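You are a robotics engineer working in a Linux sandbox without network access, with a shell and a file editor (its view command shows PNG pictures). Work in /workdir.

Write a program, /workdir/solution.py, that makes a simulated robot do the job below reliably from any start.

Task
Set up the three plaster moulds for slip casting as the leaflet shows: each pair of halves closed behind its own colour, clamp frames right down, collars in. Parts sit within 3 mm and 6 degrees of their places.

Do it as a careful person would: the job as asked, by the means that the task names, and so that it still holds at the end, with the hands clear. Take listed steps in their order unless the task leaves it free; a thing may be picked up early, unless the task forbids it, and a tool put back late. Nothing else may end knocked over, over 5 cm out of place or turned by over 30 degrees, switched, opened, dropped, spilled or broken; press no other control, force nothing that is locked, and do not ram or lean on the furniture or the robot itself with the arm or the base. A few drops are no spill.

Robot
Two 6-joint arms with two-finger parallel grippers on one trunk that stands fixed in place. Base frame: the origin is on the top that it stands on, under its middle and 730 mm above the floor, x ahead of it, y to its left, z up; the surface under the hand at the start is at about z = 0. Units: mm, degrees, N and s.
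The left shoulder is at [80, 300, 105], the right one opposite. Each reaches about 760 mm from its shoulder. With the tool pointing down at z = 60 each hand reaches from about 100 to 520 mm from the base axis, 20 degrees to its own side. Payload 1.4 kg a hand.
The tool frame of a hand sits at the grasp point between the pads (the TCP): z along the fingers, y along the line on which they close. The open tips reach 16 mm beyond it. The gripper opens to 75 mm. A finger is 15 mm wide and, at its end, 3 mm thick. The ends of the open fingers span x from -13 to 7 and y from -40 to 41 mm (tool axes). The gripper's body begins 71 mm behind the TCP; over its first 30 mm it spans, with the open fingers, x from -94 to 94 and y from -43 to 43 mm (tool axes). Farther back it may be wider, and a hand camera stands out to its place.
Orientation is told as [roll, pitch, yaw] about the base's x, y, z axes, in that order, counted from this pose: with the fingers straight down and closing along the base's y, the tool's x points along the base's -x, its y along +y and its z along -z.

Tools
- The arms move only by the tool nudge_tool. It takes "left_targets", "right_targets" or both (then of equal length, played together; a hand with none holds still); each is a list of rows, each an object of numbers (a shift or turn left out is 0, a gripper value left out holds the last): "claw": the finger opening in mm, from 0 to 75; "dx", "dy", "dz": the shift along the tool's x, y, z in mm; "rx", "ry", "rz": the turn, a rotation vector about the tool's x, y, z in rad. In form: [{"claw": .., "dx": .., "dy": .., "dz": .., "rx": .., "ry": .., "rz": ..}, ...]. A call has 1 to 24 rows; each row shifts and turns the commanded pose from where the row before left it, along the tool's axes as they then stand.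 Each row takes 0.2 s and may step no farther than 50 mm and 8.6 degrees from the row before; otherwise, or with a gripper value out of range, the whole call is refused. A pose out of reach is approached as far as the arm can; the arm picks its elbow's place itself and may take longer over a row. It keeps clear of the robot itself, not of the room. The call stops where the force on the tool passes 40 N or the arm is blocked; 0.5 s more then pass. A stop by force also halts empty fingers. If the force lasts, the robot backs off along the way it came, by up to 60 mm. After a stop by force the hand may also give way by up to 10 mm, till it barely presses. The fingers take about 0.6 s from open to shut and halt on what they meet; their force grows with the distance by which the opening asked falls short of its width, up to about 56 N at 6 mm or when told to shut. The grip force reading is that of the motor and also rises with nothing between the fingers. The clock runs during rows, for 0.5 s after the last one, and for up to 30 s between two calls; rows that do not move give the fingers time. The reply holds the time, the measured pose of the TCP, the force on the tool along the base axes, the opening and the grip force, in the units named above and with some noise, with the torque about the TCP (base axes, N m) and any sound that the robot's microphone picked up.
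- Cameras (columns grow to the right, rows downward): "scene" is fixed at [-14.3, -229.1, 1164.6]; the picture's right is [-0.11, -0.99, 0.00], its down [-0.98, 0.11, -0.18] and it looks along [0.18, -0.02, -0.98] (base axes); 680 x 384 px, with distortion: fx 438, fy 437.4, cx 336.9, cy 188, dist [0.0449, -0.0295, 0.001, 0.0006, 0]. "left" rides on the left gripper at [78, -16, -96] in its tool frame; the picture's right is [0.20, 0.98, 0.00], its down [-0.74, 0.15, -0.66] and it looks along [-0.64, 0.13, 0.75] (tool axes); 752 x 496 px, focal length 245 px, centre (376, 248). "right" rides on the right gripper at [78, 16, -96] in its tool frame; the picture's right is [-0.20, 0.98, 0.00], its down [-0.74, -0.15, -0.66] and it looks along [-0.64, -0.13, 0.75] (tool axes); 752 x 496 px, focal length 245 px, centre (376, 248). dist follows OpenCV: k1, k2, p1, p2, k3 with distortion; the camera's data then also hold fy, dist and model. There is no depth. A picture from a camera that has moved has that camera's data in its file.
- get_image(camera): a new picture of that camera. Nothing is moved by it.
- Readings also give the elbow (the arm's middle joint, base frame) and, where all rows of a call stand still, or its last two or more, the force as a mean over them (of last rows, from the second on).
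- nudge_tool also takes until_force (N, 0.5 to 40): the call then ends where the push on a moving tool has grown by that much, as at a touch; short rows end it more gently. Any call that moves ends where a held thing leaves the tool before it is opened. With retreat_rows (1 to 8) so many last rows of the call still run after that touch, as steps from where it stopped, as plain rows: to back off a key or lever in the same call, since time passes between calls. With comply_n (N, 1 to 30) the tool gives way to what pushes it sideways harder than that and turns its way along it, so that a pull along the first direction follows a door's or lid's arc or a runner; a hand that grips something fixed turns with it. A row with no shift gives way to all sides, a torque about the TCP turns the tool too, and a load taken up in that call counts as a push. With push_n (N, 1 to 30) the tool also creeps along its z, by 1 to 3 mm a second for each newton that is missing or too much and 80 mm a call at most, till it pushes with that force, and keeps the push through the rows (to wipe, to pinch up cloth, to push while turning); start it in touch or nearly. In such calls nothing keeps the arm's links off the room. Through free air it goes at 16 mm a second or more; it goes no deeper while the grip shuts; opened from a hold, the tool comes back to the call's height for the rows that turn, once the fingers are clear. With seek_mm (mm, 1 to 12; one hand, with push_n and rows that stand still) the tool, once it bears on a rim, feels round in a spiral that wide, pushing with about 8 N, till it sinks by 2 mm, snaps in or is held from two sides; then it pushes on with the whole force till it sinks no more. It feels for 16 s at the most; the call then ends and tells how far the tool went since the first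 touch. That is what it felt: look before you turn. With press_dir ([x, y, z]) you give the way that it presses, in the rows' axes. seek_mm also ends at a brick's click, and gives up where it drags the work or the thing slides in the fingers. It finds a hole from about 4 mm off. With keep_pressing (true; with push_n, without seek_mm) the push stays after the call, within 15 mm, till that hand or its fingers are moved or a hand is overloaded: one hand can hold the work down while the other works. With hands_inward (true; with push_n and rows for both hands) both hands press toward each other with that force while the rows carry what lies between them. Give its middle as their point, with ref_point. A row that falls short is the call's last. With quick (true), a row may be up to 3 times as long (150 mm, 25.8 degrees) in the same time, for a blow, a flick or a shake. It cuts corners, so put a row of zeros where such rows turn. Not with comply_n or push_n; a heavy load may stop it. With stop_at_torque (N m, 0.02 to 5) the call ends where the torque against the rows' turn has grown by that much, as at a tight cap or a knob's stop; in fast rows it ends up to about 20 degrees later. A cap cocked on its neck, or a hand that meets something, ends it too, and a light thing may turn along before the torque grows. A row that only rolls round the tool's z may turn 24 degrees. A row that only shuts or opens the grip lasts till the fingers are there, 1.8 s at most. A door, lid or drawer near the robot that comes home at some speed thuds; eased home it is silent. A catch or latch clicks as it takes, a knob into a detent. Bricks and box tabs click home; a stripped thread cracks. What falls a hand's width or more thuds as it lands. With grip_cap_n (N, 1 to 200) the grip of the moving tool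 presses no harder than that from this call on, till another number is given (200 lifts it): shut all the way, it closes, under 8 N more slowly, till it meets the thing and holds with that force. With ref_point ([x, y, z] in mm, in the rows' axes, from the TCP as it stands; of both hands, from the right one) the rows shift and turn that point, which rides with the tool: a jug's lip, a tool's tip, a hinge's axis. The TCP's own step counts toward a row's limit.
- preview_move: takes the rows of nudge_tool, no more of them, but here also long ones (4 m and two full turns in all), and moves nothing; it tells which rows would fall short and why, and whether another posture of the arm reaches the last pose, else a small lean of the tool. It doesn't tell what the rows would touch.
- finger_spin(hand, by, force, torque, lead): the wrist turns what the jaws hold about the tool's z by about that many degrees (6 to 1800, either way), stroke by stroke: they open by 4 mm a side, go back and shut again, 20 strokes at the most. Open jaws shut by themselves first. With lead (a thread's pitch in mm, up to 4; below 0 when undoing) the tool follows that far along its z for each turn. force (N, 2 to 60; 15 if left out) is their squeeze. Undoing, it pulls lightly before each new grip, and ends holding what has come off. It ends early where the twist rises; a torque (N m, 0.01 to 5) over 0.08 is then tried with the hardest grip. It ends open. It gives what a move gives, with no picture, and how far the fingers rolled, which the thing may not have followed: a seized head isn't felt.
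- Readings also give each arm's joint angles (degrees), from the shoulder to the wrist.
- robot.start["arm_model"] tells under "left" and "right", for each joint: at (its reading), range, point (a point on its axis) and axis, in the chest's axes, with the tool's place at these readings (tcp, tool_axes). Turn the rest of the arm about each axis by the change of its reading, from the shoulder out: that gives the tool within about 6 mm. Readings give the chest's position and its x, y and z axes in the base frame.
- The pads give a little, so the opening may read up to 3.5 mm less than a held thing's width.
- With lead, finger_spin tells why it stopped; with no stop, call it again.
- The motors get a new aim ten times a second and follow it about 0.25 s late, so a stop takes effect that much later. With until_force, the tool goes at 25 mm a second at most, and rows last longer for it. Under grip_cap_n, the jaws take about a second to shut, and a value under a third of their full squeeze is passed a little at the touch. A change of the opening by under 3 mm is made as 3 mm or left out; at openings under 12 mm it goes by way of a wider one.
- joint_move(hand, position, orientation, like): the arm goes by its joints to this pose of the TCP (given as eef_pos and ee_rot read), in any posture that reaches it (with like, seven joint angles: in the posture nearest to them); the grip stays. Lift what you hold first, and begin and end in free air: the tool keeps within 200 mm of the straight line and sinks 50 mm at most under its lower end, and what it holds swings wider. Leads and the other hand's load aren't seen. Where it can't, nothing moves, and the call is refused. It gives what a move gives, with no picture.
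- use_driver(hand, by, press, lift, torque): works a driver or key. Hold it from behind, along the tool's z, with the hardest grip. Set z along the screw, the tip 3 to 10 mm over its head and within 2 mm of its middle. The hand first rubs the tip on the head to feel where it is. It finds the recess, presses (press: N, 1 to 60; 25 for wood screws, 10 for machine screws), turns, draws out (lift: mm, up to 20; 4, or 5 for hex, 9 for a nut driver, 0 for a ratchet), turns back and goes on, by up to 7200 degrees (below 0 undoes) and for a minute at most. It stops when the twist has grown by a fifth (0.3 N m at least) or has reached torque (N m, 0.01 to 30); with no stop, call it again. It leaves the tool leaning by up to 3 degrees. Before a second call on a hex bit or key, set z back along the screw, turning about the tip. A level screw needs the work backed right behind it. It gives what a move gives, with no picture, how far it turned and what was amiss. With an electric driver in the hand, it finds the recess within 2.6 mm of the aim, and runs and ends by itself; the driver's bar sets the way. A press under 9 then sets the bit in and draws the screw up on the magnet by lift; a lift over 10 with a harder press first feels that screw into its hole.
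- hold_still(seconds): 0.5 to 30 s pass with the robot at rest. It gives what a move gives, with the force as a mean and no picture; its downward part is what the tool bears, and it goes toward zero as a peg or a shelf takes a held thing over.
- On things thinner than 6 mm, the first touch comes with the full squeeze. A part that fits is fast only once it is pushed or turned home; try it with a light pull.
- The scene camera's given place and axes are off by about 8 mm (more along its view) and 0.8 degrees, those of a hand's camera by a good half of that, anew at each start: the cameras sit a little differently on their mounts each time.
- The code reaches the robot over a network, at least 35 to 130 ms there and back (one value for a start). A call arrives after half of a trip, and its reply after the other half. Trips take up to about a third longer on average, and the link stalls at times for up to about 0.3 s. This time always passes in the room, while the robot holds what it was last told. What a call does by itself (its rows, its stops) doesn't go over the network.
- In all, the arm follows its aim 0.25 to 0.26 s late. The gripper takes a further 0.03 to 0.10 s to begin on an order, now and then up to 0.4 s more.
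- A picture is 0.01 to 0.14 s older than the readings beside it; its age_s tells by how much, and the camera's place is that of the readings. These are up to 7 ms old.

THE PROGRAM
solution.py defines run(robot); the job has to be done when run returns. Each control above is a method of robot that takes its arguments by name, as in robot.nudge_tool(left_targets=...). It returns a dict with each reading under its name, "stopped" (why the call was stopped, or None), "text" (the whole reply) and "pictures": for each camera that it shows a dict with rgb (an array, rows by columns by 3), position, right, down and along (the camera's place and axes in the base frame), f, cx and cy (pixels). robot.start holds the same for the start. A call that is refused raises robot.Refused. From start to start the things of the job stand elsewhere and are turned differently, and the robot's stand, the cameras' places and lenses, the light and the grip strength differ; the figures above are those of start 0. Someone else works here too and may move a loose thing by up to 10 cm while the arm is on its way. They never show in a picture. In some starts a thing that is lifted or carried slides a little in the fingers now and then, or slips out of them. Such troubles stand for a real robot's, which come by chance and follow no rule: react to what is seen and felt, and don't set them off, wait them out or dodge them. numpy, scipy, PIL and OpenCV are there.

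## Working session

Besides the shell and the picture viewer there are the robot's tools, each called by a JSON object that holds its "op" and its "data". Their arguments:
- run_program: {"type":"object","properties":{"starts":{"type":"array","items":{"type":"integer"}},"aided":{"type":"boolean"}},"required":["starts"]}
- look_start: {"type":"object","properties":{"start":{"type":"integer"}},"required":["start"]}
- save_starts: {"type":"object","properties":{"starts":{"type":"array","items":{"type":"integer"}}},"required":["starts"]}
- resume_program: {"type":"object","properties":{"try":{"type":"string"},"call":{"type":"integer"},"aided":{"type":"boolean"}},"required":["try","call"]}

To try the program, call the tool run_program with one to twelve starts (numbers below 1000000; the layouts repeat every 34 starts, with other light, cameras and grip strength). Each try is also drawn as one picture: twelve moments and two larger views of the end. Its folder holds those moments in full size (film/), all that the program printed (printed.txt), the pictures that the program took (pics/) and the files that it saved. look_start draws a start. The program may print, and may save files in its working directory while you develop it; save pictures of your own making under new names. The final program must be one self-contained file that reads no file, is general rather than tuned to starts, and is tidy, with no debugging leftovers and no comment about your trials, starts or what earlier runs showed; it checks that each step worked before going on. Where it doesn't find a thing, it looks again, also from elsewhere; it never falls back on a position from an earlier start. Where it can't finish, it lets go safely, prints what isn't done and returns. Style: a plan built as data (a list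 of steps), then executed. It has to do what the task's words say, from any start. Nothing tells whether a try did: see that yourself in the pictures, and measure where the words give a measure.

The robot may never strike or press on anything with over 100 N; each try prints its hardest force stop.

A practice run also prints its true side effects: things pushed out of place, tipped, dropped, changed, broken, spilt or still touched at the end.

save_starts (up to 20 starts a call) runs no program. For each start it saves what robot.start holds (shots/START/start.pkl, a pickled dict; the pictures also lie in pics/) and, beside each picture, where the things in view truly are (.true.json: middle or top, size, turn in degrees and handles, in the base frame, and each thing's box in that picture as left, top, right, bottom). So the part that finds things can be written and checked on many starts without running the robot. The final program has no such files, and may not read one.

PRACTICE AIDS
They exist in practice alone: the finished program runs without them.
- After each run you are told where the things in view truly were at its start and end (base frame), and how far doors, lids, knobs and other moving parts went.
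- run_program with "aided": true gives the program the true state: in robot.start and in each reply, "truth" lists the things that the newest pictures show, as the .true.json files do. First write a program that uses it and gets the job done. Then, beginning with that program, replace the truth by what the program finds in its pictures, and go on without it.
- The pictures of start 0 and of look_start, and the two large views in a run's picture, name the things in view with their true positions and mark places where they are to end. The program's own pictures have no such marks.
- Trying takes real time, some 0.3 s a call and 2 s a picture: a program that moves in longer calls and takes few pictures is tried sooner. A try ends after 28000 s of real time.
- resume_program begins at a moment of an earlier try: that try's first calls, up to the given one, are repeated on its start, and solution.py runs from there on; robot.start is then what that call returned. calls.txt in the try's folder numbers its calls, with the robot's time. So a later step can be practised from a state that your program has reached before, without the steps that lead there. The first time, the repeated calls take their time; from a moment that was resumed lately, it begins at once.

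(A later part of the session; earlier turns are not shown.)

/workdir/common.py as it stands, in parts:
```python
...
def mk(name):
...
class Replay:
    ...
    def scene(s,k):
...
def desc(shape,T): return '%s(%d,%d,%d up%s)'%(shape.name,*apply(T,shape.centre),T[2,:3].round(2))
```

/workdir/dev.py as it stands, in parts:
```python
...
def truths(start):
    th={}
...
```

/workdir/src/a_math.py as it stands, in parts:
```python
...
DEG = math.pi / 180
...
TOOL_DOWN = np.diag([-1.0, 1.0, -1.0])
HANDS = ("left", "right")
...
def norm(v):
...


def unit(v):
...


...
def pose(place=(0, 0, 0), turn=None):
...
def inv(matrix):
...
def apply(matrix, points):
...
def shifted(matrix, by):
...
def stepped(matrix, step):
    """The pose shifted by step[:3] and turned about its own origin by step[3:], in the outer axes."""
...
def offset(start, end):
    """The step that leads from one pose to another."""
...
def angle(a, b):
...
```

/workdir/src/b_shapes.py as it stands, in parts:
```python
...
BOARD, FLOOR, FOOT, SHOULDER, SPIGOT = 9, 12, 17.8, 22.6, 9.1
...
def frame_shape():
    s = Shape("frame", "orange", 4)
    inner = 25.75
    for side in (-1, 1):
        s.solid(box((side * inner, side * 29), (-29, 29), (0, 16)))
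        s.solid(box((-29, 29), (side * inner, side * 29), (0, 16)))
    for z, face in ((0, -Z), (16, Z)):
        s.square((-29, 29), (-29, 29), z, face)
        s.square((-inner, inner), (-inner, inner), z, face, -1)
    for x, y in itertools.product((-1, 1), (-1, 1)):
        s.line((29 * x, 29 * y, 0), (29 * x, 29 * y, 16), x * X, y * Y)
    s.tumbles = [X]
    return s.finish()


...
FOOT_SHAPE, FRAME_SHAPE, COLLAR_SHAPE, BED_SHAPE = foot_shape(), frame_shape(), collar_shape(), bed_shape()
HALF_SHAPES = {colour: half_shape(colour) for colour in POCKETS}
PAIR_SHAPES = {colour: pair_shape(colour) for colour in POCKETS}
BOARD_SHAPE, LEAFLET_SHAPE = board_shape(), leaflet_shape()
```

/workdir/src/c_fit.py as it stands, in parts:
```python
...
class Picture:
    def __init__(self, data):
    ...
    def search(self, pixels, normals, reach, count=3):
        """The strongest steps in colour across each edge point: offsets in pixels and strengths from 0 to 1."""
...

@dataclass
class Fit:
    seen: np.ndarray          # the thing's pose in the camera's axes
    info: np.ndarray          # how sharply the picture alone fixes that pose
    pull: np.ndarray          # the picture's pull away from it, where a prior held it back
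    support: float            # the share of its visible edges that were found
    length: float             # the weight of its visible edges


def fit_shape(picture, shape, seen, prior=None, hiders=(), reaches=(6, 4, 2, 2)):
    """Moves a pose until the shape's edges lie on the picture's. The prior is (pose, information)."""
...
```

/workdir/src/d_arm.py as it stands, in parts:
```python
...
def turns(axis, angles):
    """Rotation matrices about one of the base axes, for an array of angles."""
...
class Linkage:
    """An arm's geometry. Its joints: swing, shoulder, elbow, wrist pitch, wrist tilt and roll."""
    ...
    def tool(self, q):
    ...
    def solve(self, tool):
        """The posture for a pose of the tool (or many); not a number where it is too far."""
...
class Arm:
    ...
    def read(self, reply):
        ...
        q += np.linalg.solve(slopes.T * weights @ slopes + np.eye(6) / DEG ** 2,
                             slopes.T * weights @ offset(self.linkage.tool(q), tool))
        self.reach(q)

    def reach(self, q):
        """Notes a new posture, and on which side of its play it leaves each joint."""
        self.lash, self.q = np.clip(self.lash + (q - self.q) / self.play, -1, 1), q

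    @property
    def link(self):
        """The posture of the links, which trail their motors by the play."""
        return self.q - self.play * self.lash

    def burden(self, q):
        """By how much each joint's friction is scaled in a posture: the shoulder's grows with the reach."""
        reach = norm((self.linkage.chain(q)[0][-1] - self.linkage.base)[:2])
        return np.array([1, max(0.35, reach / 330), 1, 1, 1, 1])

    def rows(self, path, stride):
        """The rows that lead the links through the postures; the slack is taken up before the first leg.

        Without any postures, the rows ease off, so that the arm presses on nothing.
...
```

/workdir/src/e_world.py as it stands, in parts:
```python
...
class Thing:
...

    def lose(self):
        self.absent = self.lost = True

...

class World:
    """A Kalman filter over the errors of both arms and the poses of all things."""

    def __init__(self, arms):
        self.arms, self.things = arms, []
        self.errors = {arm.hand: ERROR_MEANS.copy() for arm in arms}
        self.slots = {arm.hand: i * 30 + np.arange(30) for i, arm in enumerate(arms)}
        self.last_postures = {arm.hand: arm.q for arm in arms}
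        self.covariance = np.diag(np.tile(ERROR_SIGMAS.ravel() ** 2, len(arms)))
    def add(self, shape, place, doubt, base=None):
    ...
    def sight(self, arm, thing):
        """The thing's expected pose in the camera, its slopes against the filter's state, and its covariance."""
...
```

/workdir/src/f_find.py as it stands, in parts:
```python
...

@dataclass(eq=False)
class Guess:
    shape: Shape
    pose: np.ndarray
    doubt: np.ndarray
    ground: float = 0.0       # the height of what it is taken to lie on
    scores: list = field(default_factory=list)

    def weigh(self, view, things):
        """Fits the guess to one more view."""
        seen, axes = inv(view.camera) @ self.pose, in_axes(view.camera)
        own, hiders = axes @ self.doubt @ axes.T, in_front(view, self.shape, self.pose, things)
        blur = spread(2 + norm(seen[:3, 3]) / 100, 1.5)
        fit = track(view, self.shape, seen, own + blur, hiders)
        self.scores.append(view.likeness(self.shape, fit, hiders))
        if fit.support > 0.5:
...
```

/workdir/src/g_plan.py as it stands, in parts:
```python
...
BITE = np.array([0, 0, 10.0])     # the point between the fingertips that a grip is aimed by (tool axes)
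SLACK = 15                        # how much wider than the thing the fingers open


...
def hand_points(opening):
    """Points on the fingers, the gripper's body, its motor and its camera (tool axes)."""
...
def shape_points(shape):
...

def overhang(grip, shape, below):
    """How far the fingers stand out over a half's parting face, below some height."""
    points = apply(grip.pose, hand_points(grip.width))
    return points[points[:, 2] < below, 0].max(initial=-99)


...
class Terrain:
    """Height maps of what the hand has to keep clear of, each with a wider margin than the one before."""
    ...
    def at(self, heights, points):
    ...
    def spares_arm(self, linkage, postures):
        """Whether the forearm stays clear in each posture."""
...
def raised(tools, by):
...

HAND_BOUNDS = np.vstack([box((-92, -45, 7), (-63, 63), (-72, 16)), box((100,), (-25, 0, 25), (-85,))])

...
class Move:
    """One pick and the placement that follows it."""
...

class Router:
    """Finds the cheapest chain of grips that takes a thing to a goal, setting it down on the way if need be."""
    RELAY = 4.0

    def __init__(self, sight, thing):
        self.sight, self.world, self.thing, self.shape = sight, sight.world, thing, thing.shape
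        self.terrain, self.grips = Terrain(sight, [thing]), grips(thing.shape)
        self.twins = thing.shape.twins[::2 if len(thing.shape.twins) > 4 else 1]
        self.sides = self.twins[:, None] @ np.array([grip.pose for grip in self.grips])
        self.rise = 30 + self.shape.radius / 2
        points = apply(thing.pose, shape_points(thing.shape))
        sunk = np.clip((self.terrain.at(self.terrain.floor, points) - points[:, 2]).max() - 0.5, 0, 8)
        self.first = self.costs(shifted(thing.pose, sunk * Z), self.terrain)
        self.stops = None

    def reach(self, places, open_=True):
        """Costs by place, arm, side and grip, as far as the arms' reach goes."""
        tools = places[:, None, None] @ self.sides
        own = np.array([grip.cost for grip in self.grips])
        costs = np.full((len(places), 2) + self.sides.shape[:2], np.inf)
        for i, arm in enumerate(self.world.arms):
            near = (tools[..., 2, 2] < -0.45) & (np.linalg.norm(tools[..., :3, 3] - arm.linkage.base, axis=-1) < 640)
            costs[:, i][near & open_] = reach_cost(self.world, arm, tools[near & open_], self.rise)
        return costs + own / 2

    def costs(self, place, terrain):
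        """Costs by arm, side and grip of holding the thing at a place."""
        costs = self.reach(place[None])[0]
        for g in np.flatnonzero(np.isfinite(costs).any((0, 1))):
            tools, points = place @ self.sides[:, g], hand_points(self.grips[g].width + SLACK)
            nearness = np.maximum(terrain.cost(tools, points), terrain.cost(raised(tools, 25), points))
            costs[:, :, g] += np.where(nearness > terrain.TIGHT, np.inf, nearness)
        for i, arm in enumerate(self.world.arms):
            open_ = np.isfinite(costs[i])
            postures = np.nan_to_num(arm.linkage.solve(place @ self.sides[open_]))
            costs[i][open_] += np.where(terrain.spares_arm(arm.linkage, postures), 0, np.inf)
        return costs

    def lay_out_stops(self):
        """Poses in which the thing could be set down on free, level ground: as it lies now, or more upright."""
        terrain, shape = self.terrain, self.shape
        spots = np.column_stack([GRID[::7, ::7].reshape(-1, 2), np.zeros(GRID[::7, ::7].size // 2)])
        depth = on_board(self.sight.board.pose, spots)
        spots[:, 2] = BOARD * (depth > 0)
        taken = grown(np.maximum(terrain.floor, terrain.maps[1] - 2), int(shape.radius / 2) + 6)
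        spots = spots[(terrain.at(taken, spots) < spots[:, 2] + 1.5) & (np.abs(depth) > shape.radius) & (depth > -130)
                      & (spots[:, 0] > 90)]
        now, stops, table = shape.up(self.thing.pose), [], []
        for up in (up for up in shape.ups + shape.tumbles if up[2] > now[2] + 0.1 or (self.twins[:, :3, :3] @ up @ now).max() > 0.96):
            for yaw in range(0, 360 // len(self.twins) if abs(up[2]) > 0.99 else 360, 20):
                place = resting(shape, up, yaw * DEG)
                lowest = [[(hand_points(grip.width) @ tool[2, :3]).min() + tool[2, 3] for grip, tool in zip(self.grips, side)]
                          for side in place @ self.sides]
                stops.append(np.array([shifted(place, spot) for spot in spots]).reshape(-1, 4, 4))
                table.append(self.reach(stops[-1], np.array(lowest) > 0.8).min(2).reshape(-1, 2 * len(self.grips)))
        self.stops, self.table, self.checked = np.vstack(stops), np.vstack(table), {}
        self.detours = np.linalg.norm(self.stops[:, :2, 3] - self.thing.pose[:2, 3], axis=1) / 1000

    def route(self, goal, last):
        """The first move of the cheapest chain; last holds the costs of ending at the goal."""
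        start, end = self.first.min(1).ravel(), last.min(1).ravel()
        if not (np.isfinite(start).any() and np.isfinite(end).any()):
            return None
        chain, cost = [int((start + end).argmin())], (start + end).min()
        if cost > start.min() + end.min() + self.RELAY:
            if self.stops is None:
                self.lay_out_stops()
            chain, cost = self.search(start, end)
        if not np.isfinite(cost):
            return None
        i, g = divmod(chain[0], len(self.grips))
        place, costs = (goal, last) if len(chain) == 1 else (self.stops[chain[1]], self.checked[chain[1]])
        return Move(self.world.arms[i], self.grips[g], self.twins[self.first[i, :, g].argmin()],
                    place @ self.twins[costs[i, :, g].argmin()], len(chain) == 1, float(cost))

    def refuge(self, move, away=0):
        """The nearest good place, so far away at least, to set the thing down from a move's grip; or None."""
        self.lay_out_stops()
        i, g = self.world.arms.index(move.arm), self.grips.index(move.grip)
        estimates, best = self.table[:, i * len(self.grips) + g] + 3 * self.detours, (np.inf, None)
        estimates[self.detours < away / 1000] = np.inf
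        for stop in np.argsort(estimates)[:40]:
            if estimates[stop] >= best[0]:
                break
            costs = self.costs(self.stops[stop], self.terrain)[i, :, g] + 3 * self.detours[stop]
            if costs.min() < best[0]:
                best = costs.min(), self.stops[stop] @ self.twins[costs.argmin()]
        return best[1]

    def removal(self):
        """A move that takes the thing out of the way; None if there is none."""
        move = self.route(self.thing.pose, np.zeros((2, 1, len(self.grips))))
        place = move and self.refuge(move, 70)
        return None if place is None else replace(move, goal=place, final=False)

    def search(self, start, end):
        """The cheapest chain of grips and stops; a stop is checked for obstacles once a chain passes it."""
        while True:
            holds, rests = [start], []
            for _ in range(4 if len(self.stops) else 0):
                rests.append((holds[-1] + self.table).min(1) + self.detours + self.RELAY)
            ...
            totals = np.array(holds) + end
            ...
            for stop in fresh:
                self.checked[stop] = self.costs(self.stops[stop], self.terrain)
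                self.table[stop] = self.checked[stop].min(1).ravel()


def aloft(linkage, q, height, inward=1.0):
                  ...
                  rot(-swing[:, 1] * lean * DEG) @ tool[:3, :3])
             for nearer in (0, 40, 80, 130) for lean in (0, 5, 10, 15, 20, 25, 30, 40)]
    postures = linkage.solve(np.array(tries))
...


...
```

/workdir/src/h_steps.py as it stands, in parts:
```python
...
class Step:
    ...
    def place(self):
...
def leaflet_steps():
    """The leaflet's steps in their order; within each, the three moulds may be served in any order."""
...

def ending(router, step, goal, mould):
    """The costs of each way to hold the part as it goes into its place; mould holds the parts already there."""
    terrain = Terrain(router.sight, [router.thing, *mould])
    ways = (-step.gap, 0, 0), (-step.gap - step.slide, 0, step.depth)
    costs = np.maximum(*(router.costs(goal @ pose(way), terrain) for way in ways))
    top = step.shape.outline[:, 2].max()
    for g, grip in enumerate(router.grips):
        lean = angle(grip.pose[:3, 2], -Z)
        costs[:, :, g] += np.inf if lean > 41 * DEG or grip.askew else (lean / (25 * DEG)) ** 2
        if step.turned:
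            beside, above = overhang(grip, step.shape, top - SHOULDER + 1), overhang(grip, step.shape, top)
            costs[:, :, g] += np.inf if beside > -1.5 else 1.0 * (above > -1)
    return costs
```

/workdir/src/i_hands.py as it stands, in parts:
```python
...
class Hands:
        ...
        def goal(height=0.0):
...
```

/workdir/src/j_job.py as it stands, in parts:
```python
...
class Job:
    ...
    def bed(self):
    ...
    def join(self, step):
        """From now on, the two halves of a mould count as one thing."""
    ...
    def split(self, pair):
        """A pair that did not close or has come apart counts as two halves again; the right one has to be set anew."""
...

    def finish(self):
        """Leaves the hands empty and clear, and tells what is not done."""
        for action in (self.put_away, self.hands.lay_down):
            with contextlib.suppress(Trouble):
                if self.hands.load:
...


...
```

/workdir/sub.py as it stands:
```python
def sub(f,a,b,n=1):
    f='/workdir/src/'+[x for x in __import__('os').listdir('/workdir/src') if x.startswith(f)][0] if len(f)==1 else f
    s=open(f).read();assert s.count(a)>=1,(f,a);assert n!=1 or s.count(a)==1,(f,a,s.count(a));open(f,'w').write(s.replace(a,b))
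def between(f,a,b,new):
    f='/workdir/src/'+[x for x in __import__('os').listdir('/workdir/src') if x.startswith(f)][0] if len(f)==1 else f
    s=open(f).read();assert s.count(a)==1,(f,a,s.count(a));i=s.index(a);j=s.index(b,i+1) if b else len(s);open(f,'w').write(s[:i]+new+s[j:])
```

```bash
cd /workdir && export OMP_NUM_THREADS=1 OPENBLAS_NUM_THREADS=1 && python - <<'E'
exec(open('sub.py').read())
sub('b','''    def finish(self):
        rows = np.array(self.rows).reshape(-1, 13)
        self.points, self.tangents, self.faces, self.others = (rows[:, i:i + 3] for i in (0, 3, 6, 9))
''','''    def finish(self, rounded=0.0):
        """Rounded edges show that far inside the sharp ones."""
        rows = np.array(self.rows).reshape(-1, 13)
        self.points, self.tangents, self.faces, self.others = (rows[:, i:i + 3] for i in (0, 3, 6, 9))
        self.points = self.points - rounded * unit(self.faces + self.others)
''')
sub('b','''    s.tumbles = [X]
    return s.finish()''','''    s.tumbles = [X]
    return s.finish(0.5)''')
E
ls runs/019*; cat x_probe*.py 2>/dev/null | head -60; grep -h "preview" runs/018*/log.txt | cut -c1-330 | sed 's/[0-9.-]\+/N/g' | sort | uniq -c | sort -rn | head -12
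```

```text
runs/019_start34:
calls.txt
film
film.png
log.pkl
log.txt
pics
printed.txt
probe.pkl
solution.py

runs/019_start38:
calls.txt
film
film.png
log.pkl
log.txt
pics
printed.txt
probe.pkl
solution.py

runs/019_start52:
calls.txt
film
film.png
log.pkl
log.txt
pics
printed.txt
probe.pkl
solution.py
import pickle,re
def run(robot):
    H=Hands(robot);rng=np.random.default_rng(int(abs(robot.start['left_eef_pos'][0])*1000));out=[]
    drive({a:[lookout(a.linkage,*PARKED)] for a in H.arms},rest=2)
    while len(out)<1300:
        a=H.arms[rng.integers(2)];L=a.linkage;kind=rng.choice(3,p=[.6,.3,.1])
        c=[L.base,np.zeros(3),L.base*(1,-1,1)][kind];az=rng.uniform(-2.2,2.2);r=rng.uniform(50,170)
        p=c+(r*math.cos(az),r*math.sin(az),rng.uniform(2,25))
        R=rot(turns(2,rng.uniform(0,7))@X*rng.uniform(0,55)*DEG)@turns(2,rng.uniform(0,7))@TOOL_DOWN
        hs=np.linspace(120,0,13);qs=L.solve(np.array([pose(p+h*Z,R) for h in hs]));ok=L.room(qs)>2*DEG
        if not ok[-1]: continue
        first=0 if ok.all() else np.flatnonzero(~ok).max()+1
        if first>7 or np.abs(np.diff(qs[first:],axis=0)).max()>.3: continue
        qs=qs[first:];top=aloft(L,qs[0],200);n=24-len(qs)
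        path=np.vstack([np.linspace(a.aim,top,n-3),np.linspace(top,qs[0],5)[1:],qs[1:]])
        rows=as_rows(L.tool(path));claw=float(rng.choice([45,57,71,75]));rows[0]['claw']=claw
        try: t=robot.preview_move(**{a.hand+'_targets':rows})['text']
        except Exception as e: t='EXC '+str(e)
        out.append(dict(hand=a.hand,kind=kind,path=path,n=len(qs),claw=claw,text=t))
    pickle.dump(dict(out=out,start={k:v for k,v in robot.start.items() if k!='pictures'}),open('probe.pkl','wb'))
      8 preview left hand would fall short: row N, N, N, N, N, N, N, N, N, N, N, N, N (row N: the arm would meet the other arm; short by N mm and N degrees; no clear posture reaches the last pose from here; it does with the tool turned by [N, N, N] degrees about the base axes)
      7 preview right hand would fall short: row N, N, N, N, N, N, N, N, N, N, N (row N: the arm would meet the robot's body; short by N mm and N degrees; another posture of the arm reaches the last pose)
      5 preview left hand would fall short: row N, N, N, N, N, N, N, N, N, N, N, N, N, N, N (row N: joint N at its end (N is at the shoulder); short by N mm and N degrees; no clear posture reaches the last pose from here; it does with the tool turned by [N, N, N] degrees about the base axes)
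      5 preview left hand would fall short: row N, N, N, N, N, N, N, N, N, N, N, N (row N: joint N at its end (N is at the shoulder); short by N mm and N degrees; no clear posture reaches the last pose from here; it does with the tool turned by [N, N, N] degrees about the base axes)
      4 preview right hand would fall short: row N, N, N, N, N, N, N, N, N, N (row N: the arm would meet the other arm; short by N mm and N degrees; no clear posture reaches the last pose from here; it does with the tool turned by [N, N, N] degrees about the base axes)
      4 preview right hand would fall short: row N, N, N, N, N, N, N, N, N, N (row N: the arm would meet the other arm; short by N mm and N degrees; no clear posture reaches the last pose from here)
      4 preview left hand would fall short: row N, N, N, N, N, N, N, N, N, N, N, N (row N: the arm would meet the robot's body; short by N mm and N degrees; no clear posture reaches the last pose from here)
      4 preview left hand would fall short: row N, N, N, N, N, N, N, N, N (row N: the arm would meet the other arm; short by N mm and N degrees; no clear posture reaches the last pose from here)
      4 preview left hand would fall short: row N, N, N, N, N, N, N, N (row N: the arm would meet the other arm; short by N mm and N degrees; no clear posture reaches the last pose from here; it does with the tool turned by [N, N, N] degrees about the base axes)
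      3 preview right hand would fall short: row N, N, N, N, N, N, N, N, N, N, N (row N: the arm would meet the other arm; short by N mm and N degrees; no clear posture reaches the last pose from here; it does with the tool turned by [N, N, N] degrees about the base axes)
      3 preview right hand would fall short: row N, N, N, N, N, N, N, N (row N: the arm would meet the other arm; short by N mm and N degrees; no clear posture reaches the last pose from here; it does with the tool turned by [N, N, N] degrees about the base axes)
      3 preview right hand would fall short: row N, N, N, N, N, N, N (row N: the arm would meet the other arm; short by N mm and N degrees; no clear posture reaches the last pose from here; it does with the tool turned by [N, N, N] degrees about the base axes)
```

```bash
cd /workdir && for s in 38 47 52 34; do echo "--- $s"; grep "==" runs/018_start$s/log.txt | grep -v "RESULT\|SEEN\|SCENE" | cut -c1-110 | uniq -c | tail -22; done
```

```text
--- 38
      1 == TROUBLE the right arm was stopped: out of reach
      1 == DO right half of the red mould left False 13.30 [125. 200.  24.] 30 False
      1 == TROUBLE the left arm was stopped: out of reach
      1 == DO right half of the red mould right False 13.60 [126. 200.  24.] 50 False
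      1 == TROUBLE the right arm was stopped: out of reach
      1 == DO right half of the red mould left False 13.90 [125. 200.  23.] 30 False
      1 == TROUBLE the left arm was stopped: out of reach
      1 == shun left [130. 204.  24.]
      1 == DO right half of the red mould right False 14.30 [126. 200.  23.] 50 False
      1 == TROUBLE the right arm was stopped: out of reach
      1 == DO right half of the red mould left False 14.60 [125. 200.  23.] 10 True
      1 == TROUBLE the left arm was stopped: out of reach
      1 == shun left [127. 198.  26.]
      1 == DO right half of the red mould left False 14.90 [126. 200.  23.] 50 False
      1 == TROUBLE the left arm was stopped: out of reach
      1 == DO right half of the red mould right False 15.70 [126. 200.  23.] 20 False
      1 == TROUBLE the right arm was stopped: out of reach
      1 == DO right half of the red mould left False 15.70 [126. 200.  24.] 22 True
      1 == TROUBLE the left arm was stopped: out of reach
      1 == DO right half of the red mould left False 15.80 [126. 200.  24.] 30 False
      1 == TROUBLE the left arm was stopped: out of reach
      1 == END cpu 245.35
--- 47
      1 == LOST red half [280. 389.  32.]
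      1 == DO left half of the red mould left True 0.30 [280. 389.  32.] 10 False
      1 == TROUBLE the red half is not where it was
      1 == LOST red half [280. 390.  32.]
      1 == DO left half of the red mould left True 0.30 [280. 389.  32.] 10 False
      1 == TROUBLE the red half is not where it was
      1 == LOST red half [280. 390.  32.]
      1 == DO left half of the red mould left True 0.30 [280. 389.  32.] 10 False
      1 == TROUBLE the red half is not where it was
      1 == LOST red half [280. 389.  32.]
      1 == DO left half of the red mould left True 0.30 [280. 389.  32.] 10 False
      1 == TROUBLE the red half is not where it was
      1 == LOST red half [280. 389.  32.]
      1 == DO left half of the red mould left True 0.30 [280. 389.  32.] 10 False
      1 == TROUBLE the red half is not where it was
      1 == LOST red half [280. 389.  32.]
      1 == DO left half of the red mould left True 0.30 [280. 389.  32.] 10 False
      1 == TROUBLE the red half is not where it was
      1 == LOST red half [280. 389.  32.]
      1 == DO left half of the red mould left True 0.30 [280. 389.  32.] 10 False
      1 == TROUBLE the red half is not where it was
      1 == END cpu 708.74
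--- 52
      1 == TROUBLE the left arm was stopped: out of reach
      1 == DO foot of the green mould left False 12.10 [143. 339.  16.] 45 False
      1 == TROUBLE the left arm was stopped: out of reach
      1 == DO foot of the green mould left True 14.00 [143. 339.  16.] 30 False
      1 == TROUBLE the left arm was stopped: out of reach
      1 == DO foot of the green mould left False 14.60 [143. 339.  16.] 45 False
      1 == TROUBLE the left arm was stopped: out of reach
      1 == DO foot of the green mould left True 16.40 [143. 339.  16.] 30 False
      1 == TROUBLE the left arm was stopped: out of reach
      1 == DO foot of the green mould left False 17.10 [143. 339.  16.] 45 False
      1 == TROUBLE the left arm was stopped: out of reach
      1 == DO foot of the green mould left True 18.90 [143. 339.  16.] 30 False
      1 == TROUBLE the left arm was stopped: out of reach
      1 == DO foot of the green mould left False 19.60 [143. 339.  16.] 45 False
      1 == TROUBLE the left arm was stopped: out of reach
      1 == DO foot of the green mould left True 21.40 [143. 339.  16.] 30 False
      1 == TROUBLE the left arm was stopped: out of reach
      1 == DO foot of the green mould left False 22.00 [143. 339.  16.] 45 False
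      1 == TROUBLE the left arm was stopped: out of reach
      1 == DO foot of the green mould left True 23.90 [143. 339.  16.] 30 False
      1 == TROUBLE the left arm was stopped: out of reach
      1 == END cpu 81.13
--- 34
      1 == DO foot of the green mould right True 0.80 [ 180. -663.   14.] 10 False
      1 == shun right [ 110. -161.   45.]
      1 == shun right [ 107. -161.   45.]
      1 == DO foot of the blue mould right True 5.00 [106. -33.  16.] 10 False
      1 == DO foot of the red mould left True 3.20 [178. 161.  19.] 30 False
      1 == DO left half of the blue mould right True 1.00 [ 200. -464.   45.] 0 False
      1 == DO left half of the green mould right True 4.40 [295.  45.  38.] 10 False
      1 == DO left half of the red mould right True 0.00 [ 293. -537.   33.] 0 False
      1 == DO right half of the green mould right True 1.10 [ 318. -641.   40.] 0 False
      1 == DO right half of the red mould right True 2.00 [197. -36.  32.] 10 False
     12 == TROUBLE there is no way to do the right half of the blue mould
      1 == END cpu 87.23
```

```bash
cd /workdir && export OMP_NUM_THREADS=1 OPENBLAS_NUM_THREADS=1 && grep "==" runs/018_start52/log.txt | head -12 | cut -c1-120; python - <<'E'
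exec(open('common.py').read())
for st in range(34):
    out=[]
    for t in truths(st):
        if mk(t['name']) in (None,BOARD_SHAPE,BED_SHAPE): continue
        c=np.array(t['centre']);b=min(((60,300),(60,-300)),key=lambda b:norm(c[:2]-b));r=norm(c[:2]-b)
        if r<125 or norm(c[:2])<110: out.append('%s(%d,%d,%d y%d t%d) r%d'%(t['name'].split()[0][:3]+t['name'].split()[-1][:4],*c,t['yaw'] if 'yaw' in t else 0,t.get('tilt',0),min(r,norm(c[:2]))))
    print(st,len(truths(st)),' '.join(out))
E
python - <<'E'
import pickle,glob,collections,re
for f in sorted(glob.glob('/workdir/runs/019*/probe.pkl'))[:1]:
    o=pickle.load(open(f,'rb'))['out'];seen=set()
    for x in o:
        k=re.sub(r'[-\d.]+,? ?','',x['text'])
        if k not in seen: seen.add(k);print(x['n'],x['text'][:400])
E
```

```text
== SCENE missing ['foot']
== SCENE missing []
== DO foot of the red mould left True 0.00 [239.  -1.  21.] 0 False
== SLID [-0.5 -0.1 2.5 0.0 -3.3 -0.1]
== RESULT foot of the red mould [0.1 -1.0 -0.6 0.3 -0.4 0.1] []
== DO foot of the blue mould left True 0.00 [209. 562.  20.] 0 False
== SLID [-0.8 0.0 4.9 -0.1 -3.1 -0.0]
== RESULT foot of the blue mould [0.6 -0.0 -0.9 0.3 -0.2 0.1] []
== DO foot of the green mould left True 9.00 [143. 339.  16.] 30 False
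== TROUBLE the left arm was stopped: out of reach
== DO foot of the green mould left True 11.50 [143. 339.  16.] 30 False
== TROUBLE the left arm was stopped: out of reach
0 16 moufoot(104,-34,17 y43 t8) r109
1 16 
2 16 talhalf(150,-375,39 y67 t10) r117
3 16 
4 16 shohalf(133,201,23 y-133 t0) r123 moufoot(165,-262,17 y-106 t9) r111
5 16 moufoot(168,284,17 y37 t9) r109
6 16 
7 16 
8 16 
9 16 
10 16 
11 16 moufoot(169,-252,17 y157 t10) r119
12 16 
13 16 
14 16 
15 16 
16 16 
17 16 talhalf(98,-28,35 y150 t0) r101
18 16 moufoot(157,337,16 y72 t8) r103
19 16 talhalf(169,-345,40 y-135 t12) r117
20 16 moufoot(143,-235,17 y-100 t10) r105 moufoot(166,316,18 y150 t11) r107
21 16 
22 16 medhalf(150,-243,33 y-25 t10) r106
23 16 
24 16 
25 16 
26 16 shohalf(161,-249,28 y-109 t10) r113
27 16 shohalf(147,307,15 y43 t90) r87
28 16 moufoot(165,325,17 y-90 t12) r107
29 16 
30 16 
31 16 
32 16 
33 16 
10 left hand would fall short: row 10, 11, 12, 13, 14, 15, 16, 17, 18, 19, 20, 21, 22, 23 (row 10: the arm would meet the robot's body; short by 28.0 mm and 6.0 degrees; no clear posture reaches the last pose from here)
6 right hand would fall short: row 4, 5, 6, 7, 8, 9, 10, 11, 12, 13, 14 (row 4: joint 4 at its end (1 is at the shoulder); short by 15.0 mm and 3.0 degrees; another posture of the arm reaches the last pose)
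6 right hand would fall short: row 4, 5, 6, 7, 8, 9, 10, 11, 12, 13, 14 (row 4: joint 4 at its end (1 is at the shoulder); short by 19.0 mm and 4.0 degrees; no clear posture reaches the last pose from here)
11 left hand would fall short: row 4, 5, 6, 7, 8, 9, 10, 11, 12, 13, 14, 15, 16, 17, 18, 19, 20, 21, 22, 23 (row 4: joint 4 at its end (1 is at the shoulder); short by 67.0 mm and 29.0 degrees; no clear posture reaches the last pose from here)
13 left hand would fall short: row 18, 19, 20, 21, 22, 23 (row 18: the arm would meet the robot's body; short by 9.0 mm and 0.0 degrees; no clear posture reaches the last pose from here; it does with the tool turned by [-10.0, 26.0, 11.0] degrees about the base axes)
13 every row is in reach
10 right hand would fall short: row 3, 4, 5, 6, 7, 8, 9, 10, 11, 12, 13, 14, 15, 18, 19, 20, 21, 22, 23 (row 3: joint 4 at its end (1 is at the shoulder); short by 8.0 mm and 3.0 degrees; no clear posture reaches the last pose from here; it does with the tool turned by [-12.0, -3.0, 8.0] degrees about the base axes)
13 right hand would fall short: row 16, 17, 18, 19, 20, 21, 22, 23 (row 16: the arm would meet the robot's body; short by 8.0 mm and 0.0 degrees; no clear posture reaches the last pose from here; it does with the tool turned by [-23.0, -19.0, 4.0] degrees about the base axes)
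13 right hand would fall short: row 18, 19, 20, 21, 22, 23 (row 18: the arm would meet the robot's body; short by 10.0 mm and 0.0 degrees; no clear posture reaches the last pose from here)
13 right hand would fall short: row 16, 17, 18, 19, 20, 21, 22, 23 (row 16: the arm would meet the robot's body; short by 5.0 mm and 0.0 degrees; another posture of the arm reaches the last pose)
10 left hand would fall short: row 3, 4, 5, 6, 7, 8, 9, 10 (row 3: joint 4 at its end (1 is at the shoulder); short by 10.0 mm and 2.0 degrees; another posture of the arm reaches the last pose)
9 left hand would fall short: row 3, 4, 5, 6, 7, 8, 9, 10, 11 (row 3: joint 4 at its end (1 is at the shoulder); short by 23.0 mm and 4.0 degrees; no clear posture reaches the last pose from here; it does with the tool turned by [-7.0, 29.0, -2.0] degrees about the base axes)
13 right hand would fall short: row 7, 8, 9, 10, 11, 12, 13, 14, 15, 16, 17, 18, 19, 20, 21, 22, 23 (row 7: the arm would meet the other arm; short by 40.0 mm and 5.0 degrees; no clear posture reaches the last pose from here)
13 left hand would fall short: row 7, 8, 9, 10, 11, 12, 13, 14, 15, 16, 17, 18, 19, 20, 21, 22, 23 (row 7: the arm would meet the robot's body; short by 34.0 mm and 6.0 degrees; another posture of the arm reaches the last pose)
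8 left hand would fall short: row 12, 13, 14, 15, 16, 17, 18, 19, 20, 21, 22, 23 (row 12: the arm would meet the other arm; short by 115.0 mm and 18.0 degrees; no clear posture reaches the last pose from here)
11 EXC NaN is not a number from -1500 to 1500
6 left hand would fall short: row 15, 16, 17, 18, 19, 20, 21, 22, 23 (row 15: the arm would meet the other arm; short by 15.0 mm and 2.0 degrees; no clear posture reaches the last pose from here; it does with the tool turned by [-29.0, 5.0, -5.0] degrees about the base axes)
7 right hand would fall short: row 15, 16, 17, 18, 19, 20, 21, 22, 23 (row 15: the arm would meet the other arm; short by 8.0 mm and 1.0 degrees; another posture of the arm reaches the last pose)
```

```bash
cd /workdir && export OMP_NUM_THREADS=1 OPENBLAS_NUM_THREADS=1 && cat > t_pr.py <<'E'
import re
exec(open('common.py').read())
D=[]
for f in sorted(glob.glob('runs/019*/probe.pkl')):
    d=pickle.load(open(f,'rb'));L={h:Linkage(d['start']['arm_model'][h],np.array(d['start']['chest position'])) for h in HANDS}
    for x in d['out']:
        t=x['text'];T=L[x['hand']].tool(x['path'])
        if 'EXC' in t: continue
        if 'every row' in t: D.append((x['hand'],x['kind'],x['claw'],T[-1],None,x['path'][-1],''));continue
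        k=int(re.search(r'row (\d+)',t).group(1))
        if k>=len(T)-x['n']+1 and 'would meet' in t: D.append((x['hand'],x['kind'],x['claw'],T[k-1],T[k],x['path'][k],'other' if 'other arm' in t else 'body'))
pickle.dump((D,L),open('pr.pkl','wb'))
def parts(T,pts,c):
    x,y,z=(apply(T,pts)-c).T
    return np.hypot(np.hypot(x,y),np.maximum(0,z-122)).min()-18,np.sqrt(x**2+np.maximum(0,abs(y)-80)**2+np.maximum(0,z-24)**2).min()
for kind in range(3):
    ok=[];bad=[]
    for h,k,claw,a,b,q,w in D:
        if k!=kind: continue
        c=[L[h].base,np.zeros(3),L[h].base*(1,-1,1)][k];pts=hand_points(claw)
        f=lambda T:min(parts(T,pts,c)) if k!=1 else parts(T,pts,c)[0]
        ok.append(f(a))
        if b is not None: bad.append(f(b))
    bins=[-99,20,25,30,35,40,45,50,55,60,70,80,100,130,999]
    print(kind,'bins',bins[1:]);print(' ok ',np.histogram(ok,bins)[0]);print(' bad',np.histogram(bad,bins)[0])
print(len(hand_points(70)))
E
python t_pr.py
```

```text
0 bins [20, 25, 30, 35, 40, 45, 50, 55, 60, 70, 80, 100, 130, 999]
 ok  [ 59  27  45  92 112 133 130 145  99  77  44  31   4   0]
 bad [ 79  42  77  82 110 117  77  64  25   3   0   0   0   0]
1 bins [20, 25, 30, 35, 40, 45, 50, 55, 60, 70, 80, 100, 130, 999]
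 ok  [248  50  47  37  37  41  39  34  31  65  42  69  18   0]
 bad [198  23  23  18  14  13  11   4   9  20  14  28   4   0]
2 bins [20, 25, 30, 35, 40, 45, 50, 55, 60, 70, 80, 100, 130, 999]
 ok  [ 0  3  3  1  7  8  7 11 10  5  2  2  3  0]
 bad [ 2  3  3  5  8  2 10  1  2  1  0  0  1  0]
639
```

```bash
cd /workdir && export OMP_NUM_THREADS=1 OPENBLAS_NUM_THREADS=1 && cat > t_34.py <<'E'
exec(open('common.py').read())
R=Replay('018_start34');W,S=R.scene(-1);bed=[t for t in W.things if t.shape is BED_SHAPE][0]
print(bed.pose.round(2))
for t in W.things[2:]: print(desc(t.shape,t.pose),end=' ')
st=leaflet_steps()[2][1];goal=bed.pose@st.place;print('\n',st,goal[:3,3])
th=[t for t in W.things if t.shape is st.shape];th.sort(key=lambda t:-norm(t.centre-goal[:3,3]));mould=[t for t in W.things if norm((t.centre-goal[:3,3])[:2])<30 and t.shape.radius<100]
r=Router(S,th[0]);print('first',np.isfinite(r.first).sum());ter=Terrain(S,[th[0],*mould])
reach=r.reach(goal[None])[0];c=r.costs(goal,ter);e=ending(r,st,goal,mould);top=70
for g,grip in enumerate(r.grips):
    lean=angle(grip.pose[:3,2],-Z)/DEG
    if lean<41 and np.isfinite(reach[:,0,g]).any() and not grip.askew: print(g,'x%.0f lean %.0f'%(apply(grip.pose,BITE)[0],-np.degrees(np.arcsin(grip.pose[0,2]))),'flip',int(grip.pose[1,1]<0),reach[:,0,g],c[:,0,g],e[:,0,g],'over %.1f %.1f'%(overhang(grip,st.shape,top-SHOULDER+1),overhang(grip,st.shape,top)))
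E
python t_34.py
```

```text
[[  -0.98   -0.17   -0.05  110.42]
 [   0.17   -0.99   -0.01 -159.13]
 [  -0.05   -0.02    1.      7.3 ]
 [   0.      0.      0.      1.  ]]
blue half(120,-161,72 up[-0.05 -0.01  1.  ]) blue half(261,142,44 up[-0. -0.  1.]) red half(193,-173,64 up[0.05 0.02 1.  ]) red half(223,-178,66 up[-0.05 -0.01  1.  ]) collar(387,-126,21 up[-0.  0.  1.]) collar(376,115,21 up[-0.  0.  1.]) green half(17,-143,62 up[-0.06 -0.01  1.  ]) foot(212,-175,35 up[-0.05 -0.01  1.  ]) foot(108,-159,30 up[-0.04 -0.01  1.  ]) green half(-11,-138,59 up[0.05 0.02 1.  ]) collar(395,28,22 up[-0. -0.  1.]) bed(110,-156,16 up[-0.05 -0.02  1.  ]) frame(394,-584,16 up[ 0. -0.  1.]) frame(191,-577,16 up[-0. -0.  1.]) frame(395,-488,15 up[ 0.01 -0.01  1.  ]) foot(5,-142,25 up[-0.05 -0.01  1.  ]) 
 right half of the blue mould [ 108.82 -159.36   37.06]
first 65
63 x-14 lean -40 flip 1 [6.23  inf] [inf inf] [inf inf] over -4.5 -4.5
64 x-19 lean -40 flip 1 [6.46  inf] [inf inf] [inf inf] over -9.5 -9.5
65 x-17 lean -40 flip 1 [6.31  inf] [inf inf] [inf inf] over -7.5 -7.5
68 x-14 lean -30 flip 1 [6.05  inf] [inf inf] [inf inf] over -4.6 -4.6
69 x-19 lean -30 flip 1 [6.24  inf] [inf inf] [inf inf] over -9.6 -9.6
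86 x-14 lean -0 flip 0 [ inf 1.33] [ inf 1.33] [inf inf] over 4.0 20.4
```

```bash
cd /workdir && export OMP_NUM_THREADS=1 OPENBLAS_NUM_THREADS=1 && python - <<'E'
exec(open('sub.py').read())
between('g','@dataclass(eq=False)\nclass Grip:','def overhang(','''FETCH = 2.0                       # the cost of a grip that will do to fetch a thing, but not to fit it


@dataclass(eq=False)
class Grip:
    pose: np.ndarray          # the tool in the thing's axes
    width: float
    cost: float

    @property
    def opening(self):
        return opening_for(self.width)


def opening_for(width):
    return min(75, width + 15)


def grip_at(point, lean, flip, width, cost=0.0, across=Y, up=Z):
    """The fingers close across one of the thing's axes; the hand comes from another and leans about the first."""
    turn = np.column_stack([np.cross(across, up), across, up]) @ turns(1, lean * DEG) @ TOOL_DOWN
    turn = turn @ turns(2, flip * math.pi)
    return Grip(pose(np.asarray(point, float) - turn @ BITE, turn), width, cost)


def half_grips(height):
    found, step = [], height - SHOULDER
    for lean, flip in itertools.product(range(-180, 180, 10), (0, 1)):
        if abs(lean) <= 50:
            found += [grip_at((x, 0, step - 8), lean, flip, 56, cost) for x, cost in ((-14, 0), (-19, 0.2))]
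        if abs(lean) >= 40:
            found.append(grip_at((-14 + 3 * np.sign(lean), 0, step - 9), lean, flip, 56, 0.1))
        if abs(lean) in (0, 30, 50, 60, 90, 120, 140):
            cost = 0.6 if 50 <= abs(lean) <= 60 else FETCH
            found.append(grip_at((-12.5 + np.sign(lean), 0, height - 10), lean, flip, 50, cost))
    for side, flip, lean in itertools.product((-1, 1), (0, 1), range(-40, 41, 20)):
        found.append(grip_at((-12.5, 17 * side, height - 11), lean, flip, 25, FETCH, -X))
        found += [grip_at((x, 19 * side, height / 2), lean, flip, height, FETCH, Z, up)
                  for x, up in ((-11, X), (-15, -X)) if height < 60]
    return found + [grip_at((-14, 22 * side, step - 9), lean * side, side < 0, 30, FETCH, -X)
                    for side in (-1, 1) for lean in (42, 46, 50, 70, 90)]


@functools.cache
def grips(shape):
    top, leans = shape.outline[:, 2].max(), range(-40, 41, 10)
    if shape in PAIR_SHAPES.values():
        return [grip_at((0, 0, top - 10), lean, flip, 50, across=-X) for lean in leans for flip in (0, 1)]
    if shape in HALF_SHAPES.values():
        return half_grips(top)
    width, heights, middle, offsets = {FOOT_SHAPE: (56, (15, 18), 7, (-17, 17)),
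                                       FRAME_SHAPE: (58, (9.5, 13), 8, (-17, 17)),
                                       COLLAR_SHAPE: (42, (17, 20), 14, ())}[shape]
    found = [grip_at((0, 0, height + abs(lean) / 12), lean, 0, width, cost)
             for lean in leans for height, cost in zip(heights, (0, 0.8))]
    found += [grip_at((x, 0, heights[0] + abs(lean) / 12 - 2), lean, 0, width, FETCH)
              for lean in range(-60, 61, 15) for x in offsets]
    steep = [side * lean for side in (-1, 1) for lean in (45, 50, 70, 90, 110, 130, 135, 140, 160)] + [180]
    return found + [grip_at((0, 0, heights[0] if abs(lean) < 60 else middle), lean, 0, width, 0.5) for lean in steep]


''')
sub('g','''SLACK = 15                        # how much wider than the thing the fingers open
''','')
between('g','HAND_BOUNDS =','@dataclass\nclass Move:','''def reading(world, arm, tools):
    """About the postures in which the arm truly takes these poses."""
    offsets, _, stand = world.errors[arm.hand][:3]
    return arm.linkage.solve(pose(arm.linkage.base) @ inv(stepped(pose(arm.linkage.base), stand)) @ tools) - offsets


def headroom(world, arm, postures, points):
    """In each posture, how far the points (tool axes) are read to stay from the trunk and from the arms' stands."""
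    tools = arm.linkage.tool(postures)
    there, gaps = points @ tools[:, :3, :3].transpose(0, 2, 1) + tools[:, None, :3, 3], []
    for base, plate in [(0 * X, 0), *((other.linkage.base, 80) for other in world.arms)]:
        x, y, z = np.moveaxis(there - base, -1, 0)
        gaps.append(np.sqrt(x ** 2 + y ** 2 + np.maximum(0, z - 122) ** 2) - 18)
        gaps.append(np.sqrt(x ** 2 + np.maximum(0, np.abs(y) - plate) ** 2 + np.maximum(0, z - 24) ** 2))
    return np.min(gaps, (0, 2))


def shunning(arm, tools):
    """The cost of poses like those that did not work out."""
    return sum(2.5 * (((tools[:, :3, :3] * tool[:3, :3]).sum((1, 2)) > 1 + 2 * math.cos(13 * DEG))
                      & (np.linalg.norm(tools[:, :3, 3] - tool[:3, 3], axis=1) < 15)) for tool in arm.shunned)


def reach_cost(world, arm, tools, rise):
    """How awkward it is for an arm to take these poses and to rise from them."""
    low, high = reading(world, arm, tools), reading(world, arm, raised(tools, rise))
    room = np.minimum(arm.linkage.room(low), arm.linkage.room(high) + 2 * DEG) / DEG
    with np.errstate(invalid="ignore"):
        cost = (1 + tools[..., 2, 2]) * 5 + np.maximum(0, 12 - room) / 6 + np.maximum(0, 2 - low[..., 2] / (20 * DEG))
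        return np.where(room > 4, cost, np.inf)


''')
between('g','''    def __init__(self, sight, thing):
        self.sight, self.world, self.thing''','    def reach(self, places','''    def __init__(self, sight, thing, risk):
        self.sight, self.world, self.thing, self.shape, self.risk = sight, sight.world, thing, thing.shape, risk
        self.terrain, self.grips = Terrain(sight, thing.members), grips(thing.shape)
        self.twins = thing.shape.twins[::2 if len(thing.shape.twins) > 4 else 1]
        self.sides = self.twins[:, None] @ np.array([grip.pose for grip in self.grips])
        self.rise = 30 + self.shape.radius / 2
        points = apply(thing.pose, shape_points(thing.shape))
        sunk = np.clip((self.terrain.at(self.terrain.floor, points) - points[:, 2]).max() - 0.5, 0, 8)
        self.first = Holds(thing.pose, self.costs(shifted(thing.pose, sunk * Z), self.terrain))
        self.stops = None

''')
between('g','    def costs(self, place, terrain):','    def lay_out_stops','''    def costs(self, place, terrain, least=15):
        """Costs by arm, side and grip of holding the thing at a place, with some headroom at least."""
        costs = self.reach(place[None])[0]
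        for g in np.flatnonzero(np.isfinite(costs).any((0, 1))):
            tools, points = place @ self.sides[:, g], hand_points(self.grips[g].opening)
            nearness = np.maximum(terrain.cost(tools, points), terrain.cost(raised(tools, 25), points))
            costs[:, :, g] += np.where(nearness > terrain.TIGHT, np.inf, nearness)
        for own, arm in zip(costs, self.world.arms):
            open_ = np.isfinite(own)
            tools = place @ self.sides[open_]
            postures = reading(self.world, arm, tools)
            gaps = headroom(self.world, arm, postures, hand_points(70)[::3])
            own[open_] += np.where(terrain.spares_arm(arm.linkage, postures) & (gaps > least),
                                   np.maximum(0, 70 - gaps) / 8 + shunning(arm, tools), np.inf)
        return costs

''')
sub('g','''                      & (spots[:, 0] > 90)]''','''                      & (spots[:, 0] > 90) & (np.hypot(spots[:, 0], spots[:, 1]) > 170)
                      & np.all([np.linalg.norm(spots - arm.linkage.base, axis=1) > 160 for arm in self.world.arms], 0)]''')
between('g','    def route(self, goal, last):','    def refuge(','''    def vet(self, holds, hold):
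        """Adds the risk of meeting the robot's own body to a hold's cost, once; tells whether there is any."""
        i, g = divmod(hold, len(self.grips))
        index = i, holds.costs[i, :, g].argmin(), g
        if index in holds.vetted:
            return False
        holds.vetted.add(index)
        risk = self.risk(self.world.arms[i], holds.place @ self.sides[index[1:]], self.grips[g].opening)
        holds.costs[index] += risk
        return risk > 0

    def cheapest(self, last):
        """The cheapest chain of holds and stops, and its cost."""
        start, end = self.first.costs.min(1).ravel(), last.costs.min(1).ravel()
        if (start + end).min() <= start.min() + end.min() + self.RELAY:
            return [int((start + end).argmin())], (start + end).min()
        if self.stops is None:
            self.lay_out_stops()
        return self.search(start, end)

    def route(self, last):
        """The first move of the cheapest chain that ends with one of these holds; None if there is none."""
        while True:
            chain, cost = self.cheapest(last)
            if not np.isfinite(cost):
                return None
            if not (self.vet(self.first, chain[0]) or self.vet(last, chain[-1])):
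                break
        i, g = divmod(chain[0], len(self.grips))
        end = last if len(chain) == 1 else self.checked[chain[1]]
        return Move(self.world.arms[i], self.grips[g], self.twins[self.first.costs[i, :, g].argmin()],
                    end.place @ self.twins[end.costs[i, :, g].argmin()], len(chain) == 1, float(cost))

    def stop(self, index):
        return Holds(self.stops[index], self.costs(self.stops[index], self.terrain, 65))

''')
sub('g','''            costs = self.costs(self.stops[stop], self.terrain)[i, :, g] + 3 * self.detours[stop]''','''            costs = self.stop(stop).costs[i, :, g] + 3 * self.detours[stop]''')
sub('g','''        move = self.route(self.thing.pose, np.zeros((2, 1, len(self.grips))))
''','''        move = self.route(Holds(self.thing.pose, np.zeros_like(self.first.costs), set(np.ndindex(self.first.costs.shape))))
''')
sub('g','''                self.checked[stop] = self.costs(self.stops[stop], self.terrain)
                self.table[stop] = self.checked[stop].min(1).ravel()''','''                self.checked[stop] = self.stop(stop)
                self.table[stop] = self.checked[stop].costs.min(1).ravel()''')
sub('g','''class Router:
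''','''@dataclass
class Holds:
    """The ways to hold a thing at a place."""
    place: np.ndarray
    costs: np.ndarray         # by arm, side and grip
    vetted: set = field(default_factory=set)


class Router:
''')
sub('g','''for lean in (0, 5, 10, 15, 20, 25, 30, 40)]''','''for lean in (0, 5, 10, 15, 20, 25, 30, 40, 55, 70)]''')
between('h','def ending(',None,'''def ending(router, step, goal, mould):
    """The ways to hold the part as it goes into its place; mould holds the parts already there."""
    terrain = Terrain(router.sight, [*router.thing.members, *mould])
    ways = (-step.gap, 0, 0), (-step.gap - step.slide, 0, step.depth)
    costs = np.maximum(*(router.costs(goal @ pose(way), terrain) for way in ways))
    top = step.shape.outline[:, 2].max()
    for g, grip in enumerate(router.grips):
        lean = angle(grip.pose[:3, 2], -Z)
        costs[:, :, g] += np.inf if lean > 41 * DEG or grip.cost >= FETCH else (lean / (25 * DEG)) ** 2
        if step.turned:
            beside, above = overhang(grip, step.shape, top - SHOULDER + 1), overhang(grip, step.shape, top)
            costs[:, :, g] += np.inf if beside > 4.5 else 1.5 * max(0, beside + 1.5) + (above > -1)
    return Holds(goal, costs)
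''')
sub('e','''    def lose(self):
        self.absent''','''    @property
    def members(self):
        return [self]

    def lose(self):
        self.absent''')
sub('e','''class World:''','''@dataclass(eq=False)
class Couple:
    """Two halves that stand face to face, and are to be taken as a pair."""
    shape: Shape
    members: list

    @property
    def pose(self):
        left, right = self.members
        return stepped(left.pose, offset(left.pose, right.pose @ pose(turn=turns(2, math.pi))) / 2)

    centre = Thing.centre


class World:''')
E
grep -n "SLACK\|askew\|shunned\|crowding\|\.route(\|Router(" src/*.py
```

```text
src/d_arm.py:101:        self.aim, self.shunned = self.q.copy(), []
src/g_plan.py:198:                      & (np.linalg.norm(tools[:, :3, 3] - tool[:3, 3], axis=1) < 15)) for tool in arm.shunned)
src/g_plan.py:343:        move = self.route(Holds(self.thing.pose, np.zeros_like(self.first.costs), set(np.ndindex(self.first.costs.shape))))
src/i_hands.py:99:            arm.shunned.append((tool, np.inf))
src/i_hands.py:194:            self.arm.shunned.append((self.aimed, 2.5))
src/i_hands.py:225:        self.travel(q, claw=min(75, width + SLACK), rest=2)
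src/i_hands.py:249:            if -6 < excess < (9 if grip.askew else 0.3 if grip.width > 40 else 2.5):
src/i_hands.py:265:        self.go([self.arm.link], claw=min(75, width + SLACK), rest=3, free=False)
src/j_job.py:163:            router = Router(self.sight, thing)
src/j_job.py:166:                options.append((router.route(goal, ending(router, step, goal, self.mould(step.colour))), thing, step))
src/j_job.py:170:            options = [(Router(self.sight, thing).removal(), thing, None) for thing in blocking]
src/j_job.py:176:        if all(self.hands.permits(move.arm, tool, move.grip.width + SLACK) for tool in ends):
src/j_job.py:182:        log("== DO", step or thing.shape.name, move.arm.hand, move.final, round(move.cost, 1), thing.centre.round(), round(angle(move.grip.pose[:3, 2], -Z) / DEG), move.grip.askew); log_scene(self, 0)  #DEV
src/j_job.py:227:        place = Router(self.sight, load.thing).refuge(load.move)
```

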